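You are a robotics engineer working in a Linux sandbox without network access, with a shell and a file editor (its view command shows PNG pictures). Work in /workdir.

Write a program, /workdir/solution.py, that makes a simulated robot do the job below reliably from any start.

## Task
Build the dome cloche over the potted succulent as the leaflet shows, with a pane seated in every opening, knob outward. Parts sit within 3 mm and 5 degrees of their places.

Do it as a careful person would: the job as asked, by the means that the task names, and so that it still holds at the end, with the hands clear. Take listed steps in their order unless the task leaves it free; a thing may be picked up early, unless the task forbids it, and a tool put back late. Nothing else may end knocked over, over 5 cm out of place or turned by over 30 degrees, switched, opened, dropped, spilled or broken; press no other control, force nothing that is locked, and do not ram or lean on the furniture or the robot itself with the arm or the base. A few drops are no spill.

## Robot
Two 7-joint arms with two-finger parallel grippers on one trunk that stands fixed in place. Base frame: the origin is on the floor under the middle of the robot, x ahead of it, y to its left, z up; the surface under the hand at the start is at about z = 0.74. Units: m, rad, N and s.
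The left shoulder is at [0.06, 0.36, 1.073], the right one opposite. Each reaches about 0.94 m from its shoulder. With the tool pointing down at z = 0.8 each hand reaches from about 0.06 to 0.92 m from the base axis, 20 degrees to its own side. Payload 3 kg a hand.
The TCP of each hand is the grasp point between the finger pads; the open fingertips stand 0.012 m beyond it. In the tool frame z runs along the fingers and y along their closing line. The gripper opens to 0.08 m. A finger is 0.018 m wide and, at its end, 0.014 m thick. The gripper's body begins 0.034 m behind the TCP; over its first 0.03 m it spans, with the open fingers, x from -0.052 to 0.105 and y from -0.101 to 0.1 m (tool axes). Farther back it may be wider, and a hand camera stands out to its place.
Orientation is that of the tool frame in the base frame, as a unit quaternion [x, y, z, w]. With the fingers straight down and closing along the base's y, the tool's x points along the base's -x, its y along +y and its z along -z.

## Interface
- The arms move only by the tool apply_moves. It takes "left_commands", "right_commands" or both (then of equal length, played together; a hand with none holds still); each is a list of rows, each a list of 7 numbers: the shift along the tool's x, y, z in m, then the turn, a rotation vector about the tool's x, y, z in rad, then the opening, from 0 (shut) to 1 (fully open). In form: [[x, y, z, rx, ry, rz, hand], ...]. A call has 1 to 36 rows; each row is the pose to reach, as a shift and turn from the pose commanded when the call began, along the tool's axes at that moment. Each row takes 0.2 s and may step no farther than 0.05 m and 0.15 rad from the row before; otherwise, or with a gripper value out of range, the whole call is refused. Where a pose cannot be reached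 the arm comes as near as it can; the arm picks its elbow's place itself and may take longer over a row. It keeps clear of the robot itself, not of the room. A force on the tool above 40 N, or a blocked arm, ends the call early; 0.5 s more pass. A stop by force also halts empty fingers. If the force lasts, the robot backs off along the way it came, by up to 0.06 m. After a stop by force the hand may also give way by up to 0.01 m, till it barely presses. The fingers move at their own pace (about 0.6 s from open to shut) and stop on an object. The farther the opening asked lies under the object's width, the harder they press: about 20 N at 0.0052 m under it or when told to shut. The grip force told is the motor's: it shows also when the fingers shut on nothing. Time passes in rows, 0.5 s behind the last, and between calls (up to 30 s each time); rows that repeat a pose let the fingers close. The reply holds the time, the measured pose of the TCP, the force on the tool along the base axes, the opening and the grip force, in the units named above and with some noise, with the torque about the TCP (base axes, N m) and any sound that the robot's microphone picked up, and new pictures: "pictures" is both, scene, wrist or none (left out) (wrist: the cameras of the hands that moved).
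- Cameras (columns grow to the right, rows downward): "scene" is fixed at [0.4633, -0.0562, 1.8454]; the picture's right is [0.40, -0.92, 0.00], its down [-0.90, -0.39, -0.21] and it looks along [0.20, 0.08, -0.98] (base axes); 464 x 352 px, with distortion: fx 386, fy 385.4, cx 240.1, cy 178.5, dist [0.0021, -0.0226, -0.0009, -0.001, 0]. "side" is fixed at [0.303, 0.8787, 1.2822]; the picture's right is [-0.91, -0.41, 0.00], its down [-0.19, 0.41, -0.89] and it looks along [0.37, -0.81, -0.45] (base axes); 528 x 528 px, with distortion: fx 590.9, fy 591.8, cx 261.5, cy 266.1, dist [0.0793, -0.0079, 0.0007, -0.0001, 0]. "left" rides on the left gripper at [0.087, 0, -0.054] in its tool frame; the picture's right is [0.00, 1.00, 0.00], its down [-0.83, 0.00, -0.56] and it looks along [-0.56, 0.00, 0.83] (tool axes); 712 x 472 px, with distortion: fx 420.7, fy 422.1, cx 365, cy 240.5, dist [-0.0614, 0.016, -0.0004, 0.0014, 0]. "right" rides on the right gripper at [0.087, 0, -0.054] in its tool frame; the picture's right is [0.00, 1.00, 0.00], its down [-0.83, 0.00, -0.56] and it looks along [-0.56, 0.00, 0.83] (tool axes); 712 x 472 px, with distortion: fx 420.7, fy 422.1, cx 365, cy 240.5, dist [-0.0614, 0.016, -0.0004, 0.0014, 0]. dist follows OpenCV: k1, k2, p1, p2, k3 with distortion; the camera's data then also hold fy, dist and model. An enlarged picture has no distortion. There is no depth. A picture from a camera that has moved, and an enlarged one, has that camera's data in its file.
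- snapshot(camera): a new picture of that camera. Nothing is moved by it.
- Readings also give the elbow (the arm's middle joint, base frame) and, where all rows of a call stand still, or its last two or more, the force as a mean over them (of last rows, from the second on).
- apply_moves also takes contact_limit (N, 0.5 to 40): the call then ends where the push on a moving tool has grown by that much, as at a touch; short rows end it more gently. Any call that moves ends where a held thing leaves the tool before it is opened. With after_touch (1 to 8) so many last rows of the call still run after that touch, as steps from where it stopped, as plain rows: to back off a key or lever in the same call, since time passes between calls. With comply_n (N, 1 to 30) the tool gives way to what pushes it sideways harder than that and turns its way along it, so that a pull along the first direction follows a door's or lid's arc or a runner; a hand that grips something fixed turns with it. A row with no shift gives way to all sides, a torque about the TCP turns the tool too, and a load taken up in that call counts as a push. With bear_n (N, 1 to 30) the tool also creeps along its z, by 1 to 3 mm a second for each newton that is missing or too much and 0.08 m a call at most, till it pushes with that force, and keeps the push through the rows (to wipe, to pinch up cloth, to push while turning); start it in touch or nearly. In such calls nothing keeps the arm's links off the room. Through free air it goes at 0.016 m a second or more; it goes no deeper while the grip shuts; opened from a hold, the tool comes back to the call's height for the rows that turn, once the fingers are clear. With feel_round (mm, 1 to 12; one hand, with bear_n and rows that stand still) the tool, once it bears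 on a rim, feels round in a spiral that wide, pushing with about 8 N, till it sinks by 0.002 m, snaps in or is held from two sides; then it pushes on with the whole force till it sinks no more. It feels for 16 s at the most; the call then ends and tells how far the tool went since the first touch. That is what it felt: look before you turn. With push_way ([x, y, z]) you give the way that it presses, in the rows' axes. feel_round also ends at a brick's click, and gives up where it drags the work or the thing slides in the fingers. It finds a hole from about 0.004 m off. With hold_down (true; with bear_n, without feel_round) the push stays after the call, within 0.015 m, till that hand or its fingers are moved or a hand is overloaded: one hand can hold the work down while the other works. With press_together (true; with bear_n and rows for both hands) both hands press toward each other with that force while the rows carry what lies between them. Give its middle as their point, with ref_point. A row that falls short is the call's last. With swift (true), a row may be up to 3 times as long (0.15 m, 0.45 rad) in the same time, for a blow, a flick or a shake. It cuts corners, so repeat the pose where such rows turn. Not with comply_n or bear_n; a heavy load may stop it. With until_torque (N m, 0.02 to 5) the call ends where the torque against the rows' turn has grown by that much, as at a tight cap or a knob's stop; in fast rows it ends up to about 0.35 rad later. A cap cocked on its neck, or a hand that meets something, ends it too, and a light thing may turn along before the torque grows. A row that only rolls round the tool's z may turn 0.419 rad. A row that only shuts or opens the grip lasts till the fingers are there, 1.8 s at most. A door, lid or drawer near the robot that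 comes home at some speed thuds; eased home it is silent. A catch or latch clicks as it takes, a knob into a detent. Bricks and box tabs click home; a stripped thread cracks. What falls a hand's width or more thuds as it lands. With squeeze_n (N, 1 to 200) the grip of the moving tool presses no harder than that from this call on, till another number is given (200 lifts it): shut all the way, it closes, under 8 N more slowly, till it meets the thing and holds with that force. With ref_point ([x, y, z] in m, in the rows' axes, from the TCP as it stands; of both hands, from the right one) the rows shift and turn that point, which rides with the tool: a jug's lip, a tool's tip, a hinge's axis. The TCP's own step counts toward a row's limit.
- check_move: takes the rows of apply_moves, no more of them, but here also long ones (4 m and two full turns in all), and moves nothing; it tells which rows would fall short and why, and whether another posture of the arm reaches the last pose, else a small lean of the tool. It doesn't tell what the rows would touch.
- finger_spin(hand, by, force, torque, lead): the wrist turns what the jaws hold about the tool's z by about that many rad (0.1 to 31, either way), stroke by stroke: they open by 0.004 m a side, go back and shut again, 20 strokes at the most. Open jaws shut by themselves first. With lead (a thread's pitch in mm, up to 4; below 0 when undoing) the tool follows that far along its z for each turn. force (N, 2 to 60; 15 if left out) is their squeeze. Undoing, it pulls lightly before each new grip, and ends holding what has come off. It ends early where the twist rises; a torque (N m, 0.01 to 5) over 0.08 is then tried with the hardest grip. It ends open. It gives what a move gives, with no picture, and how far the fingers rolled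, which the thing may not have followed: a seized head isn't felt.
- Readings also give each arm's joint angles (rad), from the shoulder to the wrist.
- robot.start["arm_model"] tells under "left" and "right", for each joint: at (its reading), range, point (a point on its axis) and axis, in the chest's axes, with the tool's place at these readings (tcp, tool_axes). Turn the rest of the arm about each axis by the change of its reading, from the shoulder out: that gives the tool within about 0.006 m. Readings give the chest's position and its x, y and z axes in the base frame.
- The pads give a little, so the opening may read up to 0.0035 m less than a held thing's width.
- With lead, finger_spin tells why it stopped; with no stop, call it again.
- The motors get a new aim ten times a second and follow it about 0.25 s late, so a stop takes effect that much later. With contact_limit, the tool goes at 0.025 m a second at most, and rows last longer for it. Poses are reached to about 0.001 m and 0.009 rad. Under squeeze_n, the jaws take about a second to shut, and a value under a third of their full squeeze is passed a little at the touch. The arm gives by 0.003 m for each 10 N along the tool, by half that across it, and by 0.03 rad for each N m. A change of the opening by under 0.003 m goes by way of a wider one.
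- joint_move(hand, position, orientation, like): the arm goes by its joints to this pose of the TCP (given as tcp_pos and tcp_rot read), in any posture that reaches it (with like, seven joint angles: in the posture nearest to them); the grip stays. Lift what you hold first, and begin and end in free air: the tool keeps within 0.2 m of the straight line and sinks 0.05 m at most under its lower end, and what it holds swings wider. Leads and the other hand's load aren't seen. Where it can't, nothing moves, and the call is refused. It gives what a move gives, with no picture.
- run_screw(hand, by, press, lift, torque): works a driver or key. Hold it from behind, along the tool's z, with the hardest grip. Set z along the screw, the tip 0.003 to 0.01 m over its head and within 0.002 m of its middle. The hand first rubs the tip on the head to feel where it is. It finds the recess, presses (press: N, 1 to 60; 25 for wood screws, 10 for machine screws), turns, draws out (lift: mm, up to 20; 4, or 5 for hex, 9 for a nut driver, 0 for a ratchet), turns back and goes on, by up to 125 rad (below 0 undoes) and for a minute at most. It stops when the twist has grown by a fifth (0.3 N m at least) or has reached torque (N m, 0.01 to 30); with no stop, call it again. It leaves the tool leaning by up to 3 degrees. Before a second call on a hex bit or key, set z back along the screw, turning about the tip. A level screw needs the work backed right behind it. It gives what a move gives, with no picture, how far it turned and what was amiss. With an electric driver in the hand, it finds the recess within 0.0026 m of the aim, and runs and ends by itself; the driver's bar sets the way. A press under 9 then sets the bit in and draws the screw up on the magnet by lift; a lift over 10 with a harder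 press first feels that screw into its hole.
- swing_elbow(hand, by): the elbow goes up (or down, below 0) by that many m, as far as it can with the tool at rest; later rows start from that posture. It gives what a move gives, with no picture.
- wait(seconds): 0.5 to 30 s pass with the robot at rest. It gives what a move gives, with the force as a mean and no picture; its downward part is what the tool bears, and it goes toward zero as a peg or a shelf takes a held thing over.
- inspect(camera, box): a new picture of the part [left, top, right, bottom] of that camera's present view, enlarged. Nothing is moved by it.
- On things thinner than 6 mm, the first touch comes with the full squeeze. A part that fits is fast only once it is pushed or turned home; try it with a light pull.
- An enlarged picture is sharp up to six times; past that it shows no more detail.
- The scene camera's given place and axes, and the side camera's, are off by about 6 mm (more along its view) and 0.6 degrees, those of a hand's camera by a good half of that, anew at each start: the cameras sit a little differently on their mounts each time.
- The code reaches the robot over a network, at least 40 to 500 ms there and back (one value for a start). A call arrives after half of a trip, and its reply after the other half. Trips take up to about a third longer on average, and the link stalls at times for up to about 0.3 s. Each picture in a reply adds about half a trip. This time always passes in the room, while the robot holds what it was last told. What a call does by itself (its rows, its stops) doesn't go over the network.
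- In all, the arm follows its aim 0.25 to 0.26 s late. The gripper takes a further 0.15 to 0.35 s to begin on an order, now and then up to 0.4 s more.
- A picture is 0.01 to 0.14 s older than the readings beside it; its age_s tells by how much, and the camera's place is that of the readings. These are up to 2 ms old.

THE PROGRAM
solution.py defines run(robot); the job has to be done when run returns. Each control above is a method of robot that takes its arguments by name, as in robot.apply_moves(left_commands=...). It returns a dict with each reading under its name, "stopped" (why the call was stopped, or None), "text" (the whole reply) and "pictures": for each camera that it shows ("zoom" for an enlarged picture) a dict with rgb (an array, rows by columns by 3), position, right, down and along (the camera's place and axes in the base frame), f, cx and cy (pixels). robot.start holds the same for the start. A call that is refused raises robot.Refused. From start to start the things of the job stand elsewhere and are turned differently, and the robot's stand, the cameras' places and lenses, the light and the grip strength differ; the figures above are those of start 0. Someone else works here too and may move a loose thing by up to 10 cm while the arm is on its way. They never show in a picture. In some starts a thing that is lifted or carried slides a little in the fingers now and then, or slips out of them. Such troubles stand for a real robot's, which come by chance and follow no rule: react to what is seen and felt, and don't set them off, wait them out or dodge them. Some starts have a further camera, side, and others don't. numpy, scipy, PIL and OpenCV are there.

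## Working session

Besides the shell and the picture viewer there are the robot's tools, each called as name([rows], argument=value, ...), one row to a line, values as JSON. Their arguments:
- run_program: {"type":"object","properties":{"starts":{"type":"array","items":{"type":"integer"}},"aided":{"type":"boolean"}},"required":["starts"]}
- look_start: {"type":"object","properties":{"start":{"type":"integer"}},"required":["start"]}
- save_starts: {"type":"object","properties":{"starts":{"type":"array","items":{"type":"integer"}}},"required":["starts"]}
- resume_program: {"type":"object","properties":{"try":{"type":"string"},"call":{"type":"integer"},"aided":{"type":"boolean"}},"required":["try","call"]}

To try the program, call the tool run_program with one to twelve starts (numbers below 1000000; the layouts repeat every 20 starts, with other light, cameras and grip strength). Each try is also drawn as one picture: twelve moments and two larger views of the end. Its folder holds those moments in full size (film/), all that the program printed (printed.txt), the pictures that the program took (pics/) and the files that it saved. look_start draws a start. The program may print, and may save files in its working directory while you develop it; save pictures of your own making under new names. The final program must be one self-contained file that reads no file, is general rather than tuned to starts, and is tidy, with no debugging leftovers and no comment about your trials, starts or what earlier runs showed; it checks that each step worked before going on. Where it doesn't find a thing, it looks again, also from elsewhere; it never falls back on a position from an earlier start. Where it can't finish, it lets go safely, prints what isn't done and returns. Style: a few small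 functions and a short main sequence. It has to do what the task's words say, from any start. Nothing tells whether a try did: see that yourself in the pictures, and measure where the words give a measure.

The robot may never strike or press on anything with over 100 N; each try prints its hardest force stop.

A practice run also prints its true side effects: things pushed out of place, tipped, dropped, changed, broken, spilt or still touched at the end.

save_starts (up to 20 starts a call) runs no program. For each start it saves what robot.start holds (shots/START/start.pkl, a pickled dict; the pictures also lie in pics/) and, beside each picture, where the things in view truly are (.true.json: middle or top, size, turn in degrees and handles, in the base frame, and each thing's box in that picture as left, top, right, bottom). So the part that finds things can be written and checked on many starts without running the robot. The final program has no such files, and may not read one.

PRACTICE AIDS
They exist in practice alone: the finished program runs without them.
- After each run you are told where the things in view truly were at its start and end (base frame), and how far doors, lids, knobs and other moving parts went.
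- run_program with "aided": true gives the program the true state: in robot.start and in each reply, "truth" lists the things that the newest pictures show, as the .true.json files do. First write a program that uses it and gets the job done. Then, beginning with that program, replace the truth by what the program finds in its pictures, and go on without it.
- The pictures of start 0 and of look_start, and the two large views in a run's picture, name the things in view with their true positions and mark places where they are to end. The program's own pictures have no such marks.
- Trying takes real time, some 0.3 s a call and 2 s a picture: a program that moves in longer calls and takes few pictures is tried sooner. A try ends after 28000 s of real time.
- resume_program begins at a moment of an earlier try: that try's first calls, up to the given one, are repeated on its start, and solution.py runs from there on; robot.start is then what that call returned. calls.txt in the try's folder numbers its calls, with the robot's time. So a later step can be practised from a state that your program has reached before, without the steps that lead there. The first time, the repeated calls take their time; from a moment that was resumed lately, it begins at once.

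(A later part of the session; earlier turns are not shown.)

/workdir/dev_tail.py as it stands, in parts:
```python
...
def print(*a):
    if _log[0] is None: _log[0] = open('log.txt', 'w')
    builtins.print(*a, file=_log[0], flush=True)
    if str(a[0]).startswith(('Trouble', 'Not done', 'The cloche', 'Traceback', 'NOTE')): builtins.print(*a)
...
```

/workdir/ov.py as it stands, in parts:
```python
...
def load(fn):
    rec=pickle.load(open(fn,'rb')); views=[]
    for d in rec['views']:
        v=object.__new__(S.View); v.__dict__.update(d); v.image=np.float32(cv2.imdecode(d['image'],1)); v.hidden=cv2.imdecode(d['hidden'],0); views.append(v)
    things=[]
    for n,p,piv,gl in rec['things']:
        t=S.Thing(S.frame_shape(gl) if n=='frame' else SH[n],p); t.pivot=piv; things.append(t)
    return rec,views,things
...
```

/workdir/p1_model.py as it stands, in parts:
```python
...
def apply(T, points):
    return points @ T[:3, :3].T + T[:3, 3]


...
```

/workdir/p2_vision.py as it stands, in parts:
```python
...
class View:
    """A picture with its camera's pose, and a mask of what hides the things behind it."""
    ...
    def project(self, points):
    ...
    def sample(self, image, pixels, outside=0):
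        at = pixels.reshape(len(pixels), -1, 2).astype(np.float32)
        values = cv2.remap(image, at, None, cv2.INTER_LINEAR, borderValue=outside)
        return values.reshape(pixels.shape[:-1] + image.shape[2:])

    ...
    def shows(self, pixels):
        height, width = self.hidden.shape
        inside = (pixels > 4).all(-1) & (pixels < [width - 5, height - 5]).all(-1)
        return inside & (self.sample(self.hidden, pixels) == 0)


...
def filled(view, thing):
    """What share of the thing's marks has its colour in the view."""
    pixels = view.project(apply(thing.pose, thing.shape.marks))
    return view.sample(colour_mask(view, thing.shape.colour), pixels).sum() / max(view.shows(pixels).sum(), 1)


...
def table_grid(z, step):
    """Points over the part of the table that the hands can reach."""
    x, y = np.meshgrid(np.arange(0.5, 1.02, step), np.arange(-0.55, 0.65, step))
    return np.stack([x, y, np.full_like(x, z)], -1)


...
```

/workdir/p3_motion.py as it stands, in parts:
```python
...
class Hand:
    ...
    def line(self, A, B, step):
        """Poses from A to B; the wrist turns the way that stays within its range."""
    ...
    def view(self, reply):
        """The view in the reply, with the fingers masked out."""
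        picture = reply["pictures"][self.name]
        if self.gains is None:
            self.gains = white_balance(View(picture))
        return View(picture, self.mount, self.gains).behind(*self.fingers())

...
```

View /workdir/v/a.png

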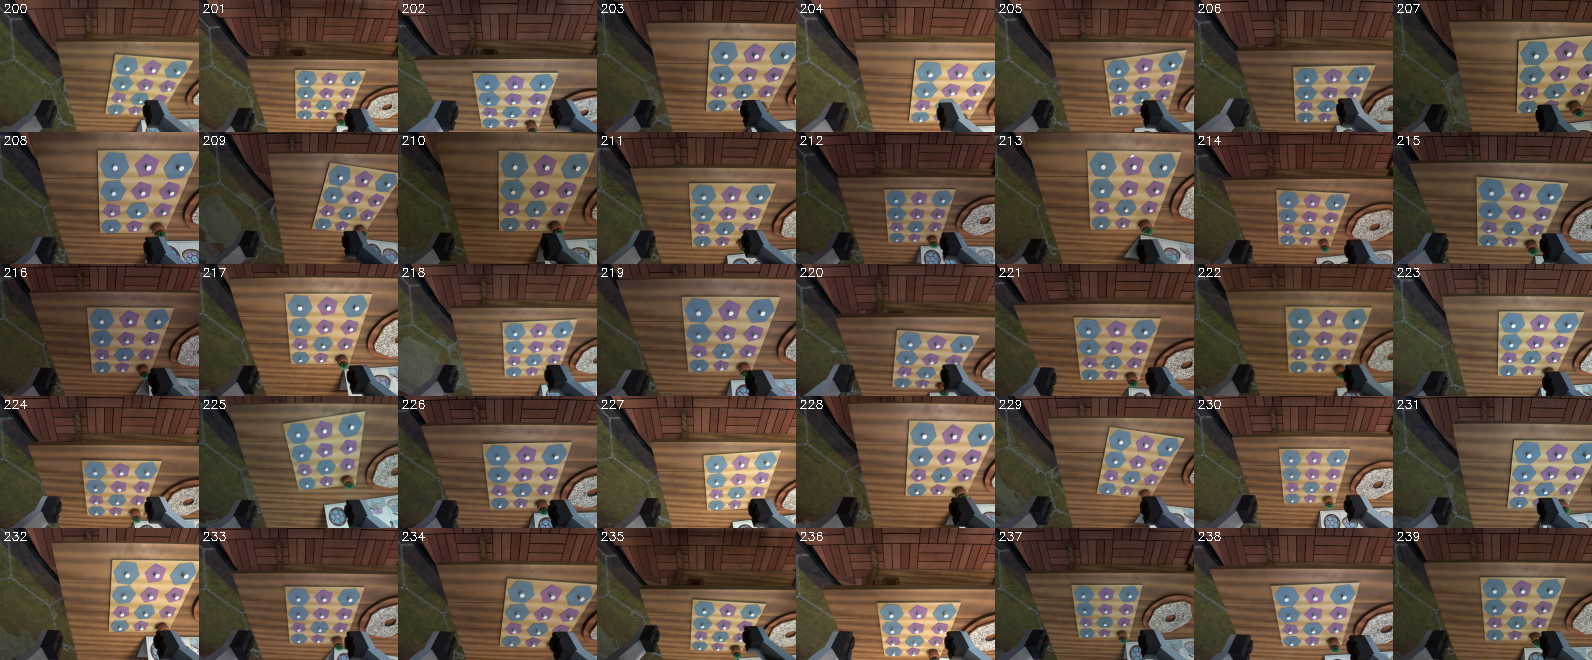

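```bash
cd /workdir && cat > t_col2.py <<'E'
import pickle,glob,numpy as np,cv2
from ov import *
rows=[]
for d in sorted(glob.glob('runs/01[0678]_start*')):
    for fn in sorted(glob.glob(d+'/fit*.pkl')):
        rec=pickle.load(open(fn,'rb'))
        if 'who' not in rec or 'sided' not in rec['things'][0][0] or rec['who']=='make_out': continue
        who=rec['who'].split('<')[0]
        if who in('standing','find') : continue
        rec,(v,),(t,)=load(fn); t.pose=rec['after'][0]
        px=v.project(S.apply(t.pose,t.shape.marks)); ok=v.shows(px)
        L=np.log(cv2.GaussianBlur(v.image,(0,0),1.0)+8)
        rows.append(dict(fn=fn,run=d[5:],who=who,sides=t.shape.sides,score=rec['score'][0],c=v.sample(L,px)[ok],filled=S.filled(v,t)))
pickle.dump(rows,open('v/cols.pkl','wb')); print(len(rows))
E
time python3 t_col2.py; python3 - <<'E'
import pickle,numpy as np,cv2,collections
rows=pickle.load(open('/workdir/v/cols.pkl','rb'))
print(collections.Counter((r['who'],r['sides'],r['score']>.5) for r in rows))
def plot(sel,title):
    im=np.full((400,400,3),255,np.uint8)
    f=lambda x,y:(int(200+x*300),int(300-y*300))
    for g in np.arange(-1,1.01,.1):
        c=(0,0,0) if abs(g)<.01 else (225,225,225)
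        cv2.line(im,f(g,-1),f(g,1),c,1); cv2.line(im,f(-1,g),f(1,g),c,1)
    for r in sel:
        for c in r['c']:
            k=np.clip((c[2]-3.8)/1.8,0,1); cv2.circle(im,f(c[0]-c[1],c[2]-c[1]),1,(int(255*(1-k)),0,int(255*k)),-1)
    cv2.putText(im,title+' %d'%len(sel),(5,15),0,.5,(0,0,0),1); return im
ims=[]
for sides in (5,6):
    ims.append(np.hstack([plot([r for r in rows if r['sides']==sides and r['who']==w and (r['score']>.6 or w in('measure',) or r['run']=='018_start118' and w=='pick')],f'{sides} {w}') for w in ('pick','measure','glaze')]+[plot([r for r in rows if r['sides']==sides and r['who']=='pane_in' and r['score']<.5],'empty')]))
cv2.imwrite('/workdir/v/a.png',np.vstack(ims))
E
```

```text
2017
Counter({('measure', 5, np.True_): 467, ('measure', 6, np.True_): 386, ('pick', 5, np.True_): 266, ('glaze', 5, np.True_): 212, ('pick', 6, np.True_): 200, ('glaze', 6, np.True_): 156, ('strays', 5, np.True_): 98, ('strays', 6, np.True_): 76, ('pane_in', 6, False): 53, ('pane_in', 5, np.False_): 49, ('strays', 5, np.False_): 22, ('pick', 5, np.False_): 9, ('measure', 5, False): 8, ('pane_in', 5, np.True_): 6, ('pane_in', 6, np.True_): 5, ('strays', 6, False): 3, ('pick', 6, False): 1})
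real	0m24.627s
user	0m18.785s
sys	0m2.596s
```

View /workdir/v/a.png

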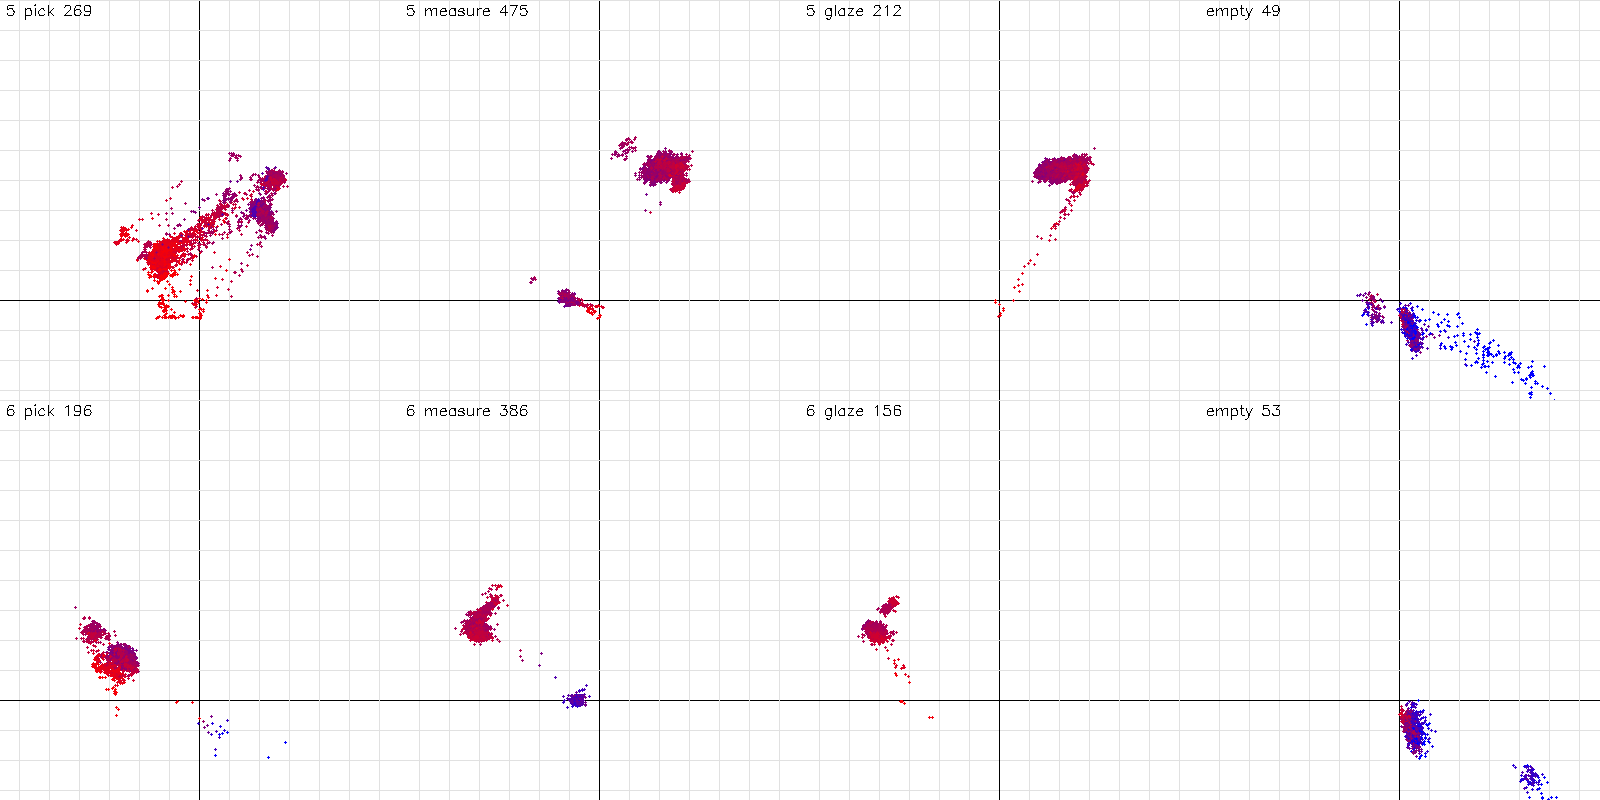

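```bash
cd /workdir && cat > t_wb.py <<'E'
import pickle,glob,numpy as np,cv2,json
from ov import *
np.set_printoptions(precision=2,suppress=True,linewidth=200)
def pic(fn):
    j=json.load(open(fn[:-4]+'.json')); j['rgb']=cv2.imread(fn)[...,::-1]; return j
def wood(view):
    px=view.project(S.table_grid(S.TABLE_Z,.01)[:,6:-7].reshape(-1,3))
    return np.log(view.sample(view.image,px[view.shows(px)])+8)
seen=set()
for d in sorted(glob.glob('runs/01[0678]_start*')):
    s=d.split('start')[1]
    if s in seen: continue
    seen.add(s); out=[]
    for h in ('left','right'):
        fn=[f for f in sorted(glob.glob(d+f'/pics/*_{h}.png')) if '/000_' not in f][0]
        v=S.View(pic(fn)); c=wood(v); sel=c[:,0]-c[:,2]>.35
        m=np.median(c-c[:,1:2],0); c2=c-m+[.265,0,-.295]; sel2=c2[:,0]-c2[:,2]>.35
        out.append('%s share %.2f old %s all %s new %s g %.2f'%(h[0],sel.mean(),np.median((c-c[:,1:2])[sel],0)[::2],m[::2],np.median((c-c[:,1:2])[sel2],0)[::2],np.median(c[sel2,1])))
    print(s.rjust(3),' | '.join(out))
E
python3 t_wb.py
```

```text
  1 l share 0.69 old [ 0.24 -0.27] all [ 0.22 -0.23] new [ 0.23 -0.26] g 4.47 | r share 0.62 old [ 0.24 -0.27] all [ 0.2  -0.23] new [ 0.24 -0.26] g 4.52
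 10 l share 0.63 old [ 0.26 -0.21] all [ 0.23 -0.17] new [ 0.25 -0.2 ] g 4.43 | r share 0.51 old [ 0.27 -0.22] all [ 0.21 -0.17] new [ 0.25 -0.21] g 4.40
 11 l share 0.67 old [ 0.24 -0.26] all [ 0.22 -0.22] new [ 0.24 -0.25] g 4.39 | r share 0.51 old [ 0.22 -0.25] all [ 0.16 -0.2 ] new [ 0.21 -0.24] g 4.56
 12 l share 0.68 old [ 0.26 -0.25] all [ 0.23 -0.21] new [ 0.25 -0.24] g 4.72 | r share 0.55 old [ 0.25 -0.24] all [ 0.2 -0.2] new [ 0.24 -0.22] g 4.90
  2 l share 0.73 old [ 0.3  -0.29] all [ 0.28 -0.26] new [ 0.3  -0.29] g 4.59 | r share 0.70 old [ 0.32 -0.3 ] all [ 0.28 -0.26] new [ 0.32 -0.3 ] g 4.67
  3 l share 0.71 old [ 0.27 -0.26] all [ 0.25 -0.22] new [ 0.27 -0.26] g 4.51 | r share 0.49 old [ 0.23 -0.24] all [ 0.17 -0.18] new [ 0.22 -0.22] g 4.62
  4 l share 0.68 old [ 0.26 -0.23] all [ 0.24 -0.19] new [ 0.25 -0.22] g 4.85 | r share 0.55 old [ 0.26 -0.25] all [ 0.2 -0.2] new [ 0.24 -0.23] g 4.51
  5 l share 0.72 old [ 0.28 -0.29] all [ 0.26 -0.26] new [ 0.28 -0.29] g 4.58 | r share 0.70 old [ 0.27 -0.29] all [ 0.25 -0.26] new [ 0.27 -0.28] g 4.41
  6 l share 0.63 old [ 0.23 -0.25] all [ 0.2 -0.2] new [ 0.22 -0.23] g 4.58 | r share 0.47 old [ 0.21 -0.27] all [ 0.15 -0.21] new [ 0.19 -0.24] g 4.61
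  7 l share 0.55 old [ 0.24 -0.22] all [ 0.2  -0.16] new [ 0.22 -0.19] g 4.51 | r share 0.65 old [ 0.23 -0.27] all [ 0.2  -0.24] new [ 0.22 -0.26] g 4.49
  8 l share 0.62 old [ 0.24 -0.23] all [ 0.21 -0.18] new [ 0.23 -0.21] g 4.61 | r share 0.52 old [ 0.24 -0.25] all [ 0.19 -0.2 ] new [ 0.23 -0.24] g 4.64
  9 l share 0.70 old [ 0.24 -0.27] all [ 0.22 -0.23] new [ 0.24 -0.26] g 4.51 | r share 0.66 old [ 0.25 -0.29] all [ 0.21 -0.26] new [ 0.24 -0.29] g 4.52
 13 l share 0.68 old [ 0.25 -0.25] all [ 0.22 -0.21] new [ 0.24 -0.24] g 4.62 | r share 0.60 old [ 0.25 -0.27] all [ 0.2  -0.23] new [ 0.24 -0.26] g 4.59
 14 l share 0.72 old [ 0.26 -0.31] all [ 0.24 -0.28] new [ 0.26 -0.31] g 4.50 | r share 0.68 old [ 0.28 -0.32] all [ 0.23 -0.29] new [ 0.28 -0.32] g 4.56
 15 l share 0.74 old [ 0.31 -0.32] all [ 0.29 -0.29] new [ 0.31 -0.32] g 4.66 | r share 0.66 old [ 0.26 -0.29] all [ 0.21 -0.25] new [ 0.26 -0.28] g 4.64
 16 l share 0.74 old [ 0.28 -0.27] all [ 0.26 -0.24] new [ 0.28 -0.27] g 4.37 | r share 0.58 old [ 0.24 -0.27] all [ 0.19 -0.23] new [ 0.23 -0.26] g 4.51
 17 l share 0.73 old [ 0.32 -0.32] all [ 0.3  -0.28] new [ 0.32 -0.32] g 4.49 | r share 0.66 old [ 0.29 -0.29] all [ 0.24 -0.25] new [ 0.29 -0.28] g 4.52
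 18 l share 0.69 old [ 0.27 -0.26] all [ 0.24 -0.21] new [ 0.26 -0.25] g 4.72 | r share 0.55 old [ 0.25 -0.25] all [ 0.2  -0.21] new [ 0.23 -0.23] g 4.71
 19 l share 0.73 old [ 0.24 -0.29] all [ 0.22 -0.25] new [ 0.24 -0.28] g 4.76 | r share 0.66 old [ 0.25 -0.29] all [ 0.2  -0.26] new [ 0.25 -0.29] g 4.85
100 l share 0.70 old [ 0.26 -0.25] all [ 0.24 -0.21] new [ 0.26 -0.25] g 4.73 | r share 0.58 old [ 0.25 -0.26] all [ 0.2  -0.21] new [ 0.23 -0.25] g 4.59
101 l share 0.69 old [ 0.28 -0.22] all [ 0.26 -0.19] new [ 0.28 -0.22] g 4.47 | r share 0.64 old [ 0.27 -0.26] all [ 0.23 -0.22] new [ 0.27 -0.25] g 4.50
102 l share 0.63 old [ 0.24 -0.23] all [ 0.21 -0.19] new [ 0.23 -0.21] g 4.37 | r share 0.58 old [ 0.25 -0.26] all [ 0.2  -0.21] new [ 0.24 -0.25] g 4.62
103 l share 0.68 old [ 0.25 -0.25] all [ 0.23 -0.22] new [ 0.25 -0.25] g 4.41 | r share 0.55 old [ 0.24 -0.25] all [ 0.19 -0.2 ] new [ 0.23 -0.24] g 4.51
104 l share 0.72 old [ 0.27 -0.25] all [ 0.25 -0.21] new [ 0.27 -0.24] g 4.50 | r share 0.62 old [ 0.27 -0.25] all [ 0.21 -0.21] new [ 0.26 -0.24] g 4.71
106 l share 0.65 old [ 0.21 -0.27] all [ 0.19 -0.23] new [ 0.21 -0.26] g 4.39 | r share 0.07 old [ 0.22 -0.23] all [ 0.05 -0.12] new [ 0.09 -0.15] g 4.46
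108 l share 0.71 old [ 0.25 -0.29] all [ 0.22 -0.26] new [ 0.25 -0.29] g 4.51 | r share 0.66 old [ 0.27 -0.27] all [ 0.22 -0.23] new [ 0.27 -0.26] g 4.46
110 l share 0.73 old [ 0.29 -0.28] all [ 0.27 -0.25] new [ 0.29 -0.28] g 4.61 | r share 0.58 old [ 0.25 -0.26] all [ 0.19 -0.22] new [ 0.24 -0.25] g 4.52
111 l share 0.51 old [ 0.2  -0.25] all [ 0.16 -0.19] new [ 0.18 -0.23] g 4.57 | r share 0.54 old [ 0.23 -0.25] all [ 0.17 -0.21] new [ 0.22 -0.24] g 4.50
114 l share 0.69 old [ 0.24 -0.27] all [ 0.22 -0.23] new [ 0.24 -0.27] g 4.55 | r share 0.68 old [ 0.28 -0.28] all [ 0.24 -0.25] new [ 0.28 -0.28] g 4.60
118 l share 0.71 old [ 0.29 -0.28] all [ 0.26 -0.24] new [ 0.29 -0.28] g 4.43 | r share 0.49 old [ 0.23 -0.25] all [ 0.17 -0.19] new [ 0.22 -0.23] g 4.11
119 l share 0.71 old [ 0.25 -0.28] all [ 0.23 -0.24] new [ 0.25 -0.28] g 4.69 | r share 0.55 old [ 0.24 -0.27] all [ 0.18 -0.22] new [ 0.22 -0.25] g 4.77
```

```bash
cd /workdir && for s in 106 108; do grep -n -B6 -A22 "Trouble: the frame slipped" runs/018_start$s/log.txt | cut -c1-190; echo; done; grep -h "grip<pick<place_frame" runs/018*/log.txt | cut -c1-150
```

```text
38-t73 l move<travel<pick n13 [740.3 383.8 911.9] y-64.7 t0.3 e[-0.2  1.4 -1.2] op30.0/0 F[-0.7  0.1  0.6] M0.03 q[-0.2  0.6  0.1  1.7 -0.1  0.9 -1.1] 
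39-  LOC 16 fram ok s0.86 [765.8 395.8 739.6] y25.3 t0.0 moved [ 0.  -0.2 -0.6] [ 0. -0. -0.] (pick<place_frame)
40-t75 l move<pick<place_frame n4 [739.2 381.7 860.3] y-64.7 t0.1 e[-1.6 -0.5  0.2] op30.0/0 F[ 0.1  0.4 -0.1] M0.05 q[-0.1  0.7  0.1  1.7 -0.1  0.8 -1.1] 
41-t77 l press<pick<place_frame n6 [739.4 383.3 835.9] y-64.7 t0.1 e[-0.2  0.3 -0.4] op30.0/0 F[-0.1 -0.5  0.2] M0.02 q[-0.1  0.7  0.1  1.7 -0.1  0.8 -1.1] 
42-t78 l grip<pick<place_frame n2 [739.5 383.3 835.8] y-64.7 t0.1 e[-0.   0.1  0.1] op11.3/45 F[0.4 0.5 0.4] M0.10 q[-0.1  0.7  0.1  1.7 -0.1  0.8 -1.1] 
43-t80 l move<place_frame<attempt n21 [742.3 362.2 919.7] y-65.3 t0.2 e[275.   39.7   0.1] op0.1/34 F[ 0.3 -1.   0. ] M0.12 q[-0.1  0.6  0.2  1.7 -0.1  0.9 -1.1] stopped in row 8 (left hand)
44:Trouble: the frame slipped out of the fingers
45-t82 l release<clear_hands<attempt n2 [742.4 363.2 920.2] y-65.3 t0.1 e[ 0.9  0.5 -0.5] op10.1/0 F[-0.5  0.1  0.3] M0.04 q[-0.1  0.6  0.1  1.7 -0.1  0.9 -1.1] 
46-t83 l move<release<clear_hands n6 [742.  363.7 995.3] y-65.3 t0.1 e[ 0.5 -0.1 -0.1] op10.1/0 F[-0.3  0.1 -0.3] M0.02 q[-0.1  0.5  0.2  1.6 -0.1  1.1 -1.1] 
47-t85 l move<travel<park n5 [618.6 420.  951.6] y-45.0 t0.3 e[ 1.  -1.  -1.6] op10.1/0 F[0.5 0.8 0.8] M0.04 q[-0.2  0.2  0.1  2.2 -0.   0.8 -0.9] 
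48-t87 l move<travel<look n6 [ 759.5  384.2 1017. ] y-39.8 t20.2 e[-2.7  1.5  1.9] op10.1/0 F[0.4 0.8 0.5] M0.06 q[ 0.   0.8  0.   1.  -0.2  1.6 -0.6] 
49-  LOC 17 fram ok s0.73 [755.7 390.1 739.7] y25.9 t0.0 moved [-5.3 19.7 -0.3] [0.  0.  1.3] (find_fallen<start_over)
50-  LOC 18 fram ok s0.73 [755.7 390.2 739.7] y25.9 t0.1 moved [-0.  0.  0.] [0. 0. 0.] (find_fallen<start_over)
51-t101 l move<travel<look n8 [ 709.   251.4 1067.4] y-0.3 t19.8 e[ 1.4  1.4 -0.3] op10.1/0 F[0.  0.7 0.3] M0.05 q[0.1 0.6 0.  1.1 0.  1.7 0.2] 
52-  LOC 19 deck ok s0.99 [805.3  95.7 740.4] y15.8 t0.0 moved [0.4 3.7 0.4] [-0.  -0.  -2.2] (standing<find)
53-t104 l move<travel<look n10 [774.9 118.4 898.2] y-40.0 t4.9 e[-2.  -2.1 -1.5] op10.1/0 F[0.1 0.1 0. ] M0.03 q[ 0.2  0.9  0.2  1.1 -0.2  1.2 -0.3] 
54-  LOC 20 deck ok s0.99 [805.7  95.1 740. ] y15.9 t0.0 moved [ 0.2 -0.7  0. ] [-0.  0.  0.] (find_deck<place_pot)
55-t107 l move<travel<park n10 [617.5 420.8 948. ] y-44.7 t0.1 e[ 2.3 -1.2  2. ] op10.1/0 F[-0.2 -1.   0.2] M0.04 q[-0.2  0.2  0.1  2.2 -0.   0.8 -0.9] 
56-t110 r move<travel<look n9 [ 751.4 -180.5 1068.6] y175.2 t25.2 e[ 0.1 -0.5  0.4] op55.6/0 F[-0.4 -0.2  0.4] M0.01 q[-0.1  0.4  0.4  1.8 -0.5  0.7 -2.5] 
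57-t112 r move<travel<look n11 [780.9 106.7 895.7] y-170.4 t24.6 e[-1.1 -1.5 -1.6] op55.6/0 F[0.5 0.3 0.3] M0.02 q[ 0.4  1.1  0.4  0.9 -0.7  0.8 -2.4] 
58-t114 r move<travel<look n7 [725.2  93.  860. ] y-169.5 t60.4 e[-0.2  2.3  1.1] op55.6/0 F[-0.4  0.2  0. ] M0.03 q[ 1.   1.  -0.5  1.4 -1.8  0.1 -0.7] 
59-  MADE 21 pot s0.78 [804.5  95.9 753.3] y-90.9 t2.9 truth ([0.806, 0.095, 0.782], 0)
60-t120 r move<travel<park n15 [ 618.6 -240.2  948.6] y149.9 t0.3 e[-1.1  0.9  1.4] op55.6/0 F[0.  0.5 0.2] M0.02 q[ 0.1  0.2  0.1  2.1 -0.   0.8 -2.4] 
61-t122 l move<travel<look n11 [ 710.9  248.3 1066.6] y0.2 t20.0 e[-0.6 -1.7 -0.2] op10.1/0 F[ 0.1  0.1 -0.3] M0.01 q[ 0.1  0.6  0.1  1.1 -0.   1.7  0.2] 
62-  LOC 22 fram ok s0.64 [755.7 389.8 740.1] y26.0 t0.0 moved [ 2.1 -3.8  0.1] [ 0. -0. -4.] (standing<find)
63-t127 l move<travel<pick n13 [730.3 375.8 910. ] y-64.3 t0.4 e[-1.5  0.5  0.6] op30.1/0 F[ 0.9 -0.6 -0.5] M0.03 q[-0.2  0.6  0.2  1.7 -0.2  0.9 -1. ] 
64-  LOC 23 fram ok s0.86 [755.8 389.5 739.6] y25.9 t0.0 moved [-0.  -0.3 -0.5] [ 0.  -0.  -0.1] (pick<place_frame)
65-t129 l move<pick<place_frame n3 [730.9 377.9 860.9] y-64.2 t0.5 e[ 0.2  2.  -0.4] op30.1/0 F[-0.3 -0.6 -0.1] M0.01 q[-0.2  0.6  0.2  1.7 -0.2  0.8 -1. ] 
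66-t131 l press<pick<place_frame n7 [726.9 376.8 835.1] y-64.2 t0.4 e[ 1.  -2.1  0.4] op30.1/0 F[-0.5  0.1 -0.7] M0.03 q[-0.2  0.7  0.2  1.7 -0.2  0.7 -1. ] 

38-t90 l move<travel<pick n12 [737.9 363.4 912.2] y-52.5 t0.3 e[-0.8 -1.2 -2.1] op30.2/0 F[0.  0.  0.4] M0.06 q[-0.1  0.6  0.1  1.7 -0.1  0.9 -0.9] 
39-  LOC 17 fram ok s0.86 [762.3 381.9 739.9] y37.3 t0.0 moved [ 0.  -0.9  0.3] [ 0. -0.  0.] (pick<place_frame)
40-t92 l move<pick<place_frame n4 [740.9 365.  859.1] y-52.8 t0.3 e[-0.5  2.2  1.4] op30.2/0 F[ 0.3  0.6 -0.8] M0.02 q[-0.1  0.7  0.1  1.7 -0.1  0.8 -0.9] 
41-t95 l press<pick<place_frame n6 [738.7 363.8 836.4] y-52.8 t0.3 e[-0.1 -0.3 -0.9] op30.2/0 F[ 0.7 -0.2  0.2] M0.03 q[-0.1  0.7  0.1  1.7 -0.1  0.8 -0.9] 
42-t97 l grip<pick<place_frame n2 [738.7 363.8 836.5] y-52.8 t0.3 e[-0.  -0.  -0.1] op11.6/37 F[-0.4  0.2 -0.3] M0.09 q[-0.1  0.7  0.1  1.7 -0.1  0.8 -0.9] 
43-t99 l move<place_frame<attempt n20 [740.6 326.2 919.8] y-55.7 t0.2 e[232.5  45.6  -1.3] op0.0/27 F[ 0.6 -0.5 -0.3] M0.11 q[-0.   0.6  0.1  1.7 -0.1  0.9 -0.9] stopped in row 9 (left hand)
44:Trouble: the frame slipped out of the fingers
45-t101 l release<clear_hands<attempt n2 [740.6 328.4 919.4] y-55.5 t0.4 e[1.8 1.2 0.4] op10.0/0 F[-0.4 -0.2 -0.7] M0.04 q[-0.   0.6  0.1  1.7 -0.1  0.9 -0.9] 
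46-t103 l move<release<clear_hands n6 [740.8 328.8 995. ] y-55.5 t0.2 e[ 0.3  0.9 -0.6] op10.0/0 F[-0.9  0.4  0.3] M0.03 q[-0.1  0.5  0.1  1.6 -0.1  1.1 -0.9] 
47-t105 l move<travel<park n5 [618.4 418.1 949.3] y-45.0 t0.1 e[-0.2 -2.5  0.7] op10.0/0 F[-0.1 -1.4 -0.8] M0.04 q[-0.2  0.2  0.1  2.2 -0.   0.8 -0.9] 
48-t107 l move<travel<look n7 [ 755.9  355.  1020. ] y-40.3 t19.7 e[-0.7  2.8 -0.5] op10.0/0 F[-0.4  0.1  0.3] M0.02 q[ 0.   0.7  0.   1.1 -0.2  1.6 -0.6] 
49-  LOC 18 fram ok s0.73 [749.6 376.2 739.6] y37.4 t0.0 moved [ 5.7 35.6 -0.4] [-0.  0.  3.] (find_fallen<start_over)
50-  LOC 19 fram ok s0.74 [749.6 376.3 739.5] y37.4 t0.1 moved [ 0.1  0.1 -0. ] [ 0.1 -0.1  0. ] (find_fallen<start_over)
51-t122 l move<travel<look n8 [ 710.1  250.3 1068.1] y0.2 t20.1 e[ 0.6  0.3 -1.3] op10.0/0 F[-0.3  1.2  0.5] M0.05 q[0.1 0.6 0.  1.1 0.  1.7 0.2] 
52-  LOC 20 deck ok s0.99 [777.1  97.2 740. ] y13.4 t0.0 moved [ 0.9 -1.1 -0. ] [-0.   0.   1.4] (standing<find)
53-t126 l move<travel<look n9 [757.3 111.3 899.1] y-40.0 t10.1 e[-2.  -1.9  0.3] op10.0/0 F[ 0.7  0.1 -0.6] M0.03 q[ 0.3  0.9  0.1  1.1 -0.2  1.3 -0.3] 
54-  LOC 21 deck ok s0.99 [778.2  96.4 740. ] y13.4 t0.0 moved [ 0.8 -1.   0. ] [-0.   0.   0.1] (find_deck<place_pot)
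55-t129 l move<travel<park n10 [618.8 419.3 948.4] y-44.9 t0.3 e[ 0.4 -1.3  1.6] op10.0/0 F[0.7 0.2 0.8] M0.02 q[-0.2  0.2  0.1  2.2 -0.   0.8 -0.9] 
56-t132 r move<travel<look n9 [ 751.  -181.1 1069.3] y175.2 t24.8 e[ 0.1  0.1 -0.4] op55.6/0 F[ 0.1  0.6 -1.3] M0.01 q[-0.1  0.3  0.4  1.8 -0.4  0.7 -2.5] 
57-t136 r move<travel<look n11 [755.4 106.1 892.9] y-170.4 t25.0 e[ 0.9 -0.7  2.4] op55.6/0 F[ 0.2  0.9 -0.2] M0.03 q[ 0.4  1.   0.3  1.1 -0.7  0.7 -2.3] 
58-t138 r move<travel<look n7 [694.6  93.7 861.7] y-170.1 t59.9 e[ 0.6  1.  -0.9] op55.6/0 F[-0.4 -0.2  0.3] M0.03 q[ 1.   0.9 -0.5  1.5 -1.9  0.2 -0.6] 
59-  MADE 22 pot s0.83 [776.9  94.2 753.6] y-91.0 t5.7 truth ([0.778, 0.097, 0.782], 0)
60-t144 r move<travel<park n14 [ 619.8 -239.3  951.1] y150.0 t0.1 e[-0.5 -0.5 -1.1] op55.6/0 F[0.1 0.4 0. ] M0.05 q[ 0.1  0.2  0.1  2.1 -0.   0.8 -2.4] 
61-t147 l move<travel<look n11 [ 709.6  252.4 1067. ] y-0.1 t20.3 e[ 0.7  2.4 -0.1] op10.0/0 F[-0.7  0.3 -0.2] M0.04 q[0.1 0.6 0.1 1.1 0.  1.7 0.2] 
62-  LOC 23 fram ok s0.64 [749.4 376.3 740.4] y37.4 t0.0 moved [-0.8  3.4  0.4] [-0.  -0.   1.4] (standing<find)
63-t152 l move<travel<pick n12 [726.4 357.8 911.3] y-52.6 t0.3 e[-0.7 -0.  -0.4] op30.1/0 F[0.3 0.4 0.3] M0.02 q[-0.1  0.5  0.2  1.7 -0.1  0.9 -0.8] 
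64-  LOC 24 fram ok s0.84 [749.8 375.6 739.8] y37.4 t0.0 moved [-0.1 -0.8 -0.6] [-0.  0. -0.] (pick<place_frame)
65-t154 l move<pick<place_frame n4 [726.6 357.4 860.2] y-52.6 t0.3 e[-0.5  0.   0.3] op30.1/0 F[-0.4 -0.3 -0.6] M0.05 q[-0.1  0.6  0.2  1.7 -0.1  0.8 -0.8] 
66-t156 l press<pick<place_frame n6 [726.1 357.9 835.6] y-52.6 t0.3 e[ 0.2 -0.1 -0.1] op30.1/0 F[ 0.5 -0.1  0.9] M0.01 q[-0.1  0.7  0.1  1.7 -0.1  0.7 -0.8] 

t81 l grip<pick<place_frame n2 [757.  409.4 835.4] y-36.5 t0.2 e[-0.1 -0.1 -0.1] op11.7/33 F[ 0.   0.1 -0.4] M0.07 q[-0.1  0.8  0.1  1.6 -0.1  0.8 -0.
t82 l grip<pick<place_frame n2 [687.8 389.5 836.1] y-71.3 t0.2 e[ 0.1  0.  -0.1] op12.0/24 F[0.2 0.2 0.4] M0.07 q[-0.2  0.6  0.1  1.9 -0.1  0.7 -1.2] 
t90 l grip<pick<place_frame n2 [743.2 364.2 834.1] y-65.0 t0.2 e[0.2 0.4 0.4] op11.7/20 F[ 0.3 -0.1 -0.7] M0.10 q[-0.1  0.7  0.1  1.7 -0.1  0.8 -1.1] 
t84 l grip<pick<place_frame n2 [719.6 390.9 836.2] y-72.5 t0.5 e[ 0.  -0.  -0.1] op11.6/21 F[-0.2 -0.1 -0.4] M0.15 q[-0.2  0.7  0.2  1.8 -0.1  0.7 -1.
t88 l grip<pick<place_frame n2 [719.2 376.4 836.2] y-79.7 t0.4 e[ 0.  -0.1  0.1] op11.9/26 F[-0.5  0.2 -0.4] M0.07 q[-0.2  0.7  0.2  1.8 -0.2  0.7 -1.
t78 l grip<pick<place_frame n2 [739.5 383.3 835.8] y-64.7 t0.1 e[-0.   0.1  0.1] op11.3/45 F[0.4 0.5 0.4] M0.10 q[-0.1  0.7  0.1  1.7 -0.1  0.8 -1.1] 
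t132 l grip<pick<place_frame n2 [727.  376.9 835.3] y-64.2 t0.4 e[ 0.   0.1 -0.2] op11.2/45 F[-0.7  0.2  0.1] M0.06 q[-0.2  0.7  0.2  1.7 -0.2  0.7 -1
t97 l grip<pick<place_frame n2 [738.7 363.8 836.5] y-52.8 t0.3 e[-0.  -0.  -0.1] op11.6/37 F[-0.4  0.2 -0.3] M0.09 q[-0.1  0.7  0.1  1.7 -0.1  0.8 -0.
t158 l grip<pick<place_frame n2 [726.1 357.7 835.3] y-52.2 t0.3 e[-0.2 -0.1  0.3] op11.7/37 F[0.  1.  0.1] M0.04 q[-0.1  0.7  0.1  1.7 -0.1  0.7 -0.8]
t89 l grip<pick<place_frame n2 [789.6 406.3 834.8] y-41.9 t0.6 e[0. 0. 0.] op11.6/26 F[ 0.1 -0.3  0.4] M0.14 q[-0.1  0.9  0.1  1.4 -0.1  0.9 -0.8] 
t80 l grip<pick<place_frame n2 [703.8 375.7 836. ] y-69.4 t0.0 e[0.1 0.  0.1] op11.8/25 F[-0.1  0.4 -0.3] M0.07 q[-0.2  0.6  0.2  1.8 -0.2  0.7 -1.1] 
t90 l grip<pick<place_frame n2 [743.6 375.9 835.7] y-65.3 t0.2 e[-0.  -0.  -0.1] op11.9/21 F[-0.3 -1.3  0. ] M0.12 q[-0.1  0.7  0.1  1.7 -0.1  0.8 -1.
t80 l grip<pick<place_frame n2 [694.7 362.7 835.2] y-66.5 t0.2 e[ 0.1  0.  -0. ] op11.8/41 F[-0.3  0.4  0.1] M0.08 q[-0.1  0.6  0.1  1.9 -0.1  0.7 -1.
t79 l grip<pick<place_frame n2 [762.2 419.3 834.8] y-32.6 t0.3 e[ 0.  -0.   0.1] op11.7/26 F[ 0.3 -0.1  0.2] M0.09 q[-0.1  0.8  0.1  1.6 -0.1  0.8 -0.
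```

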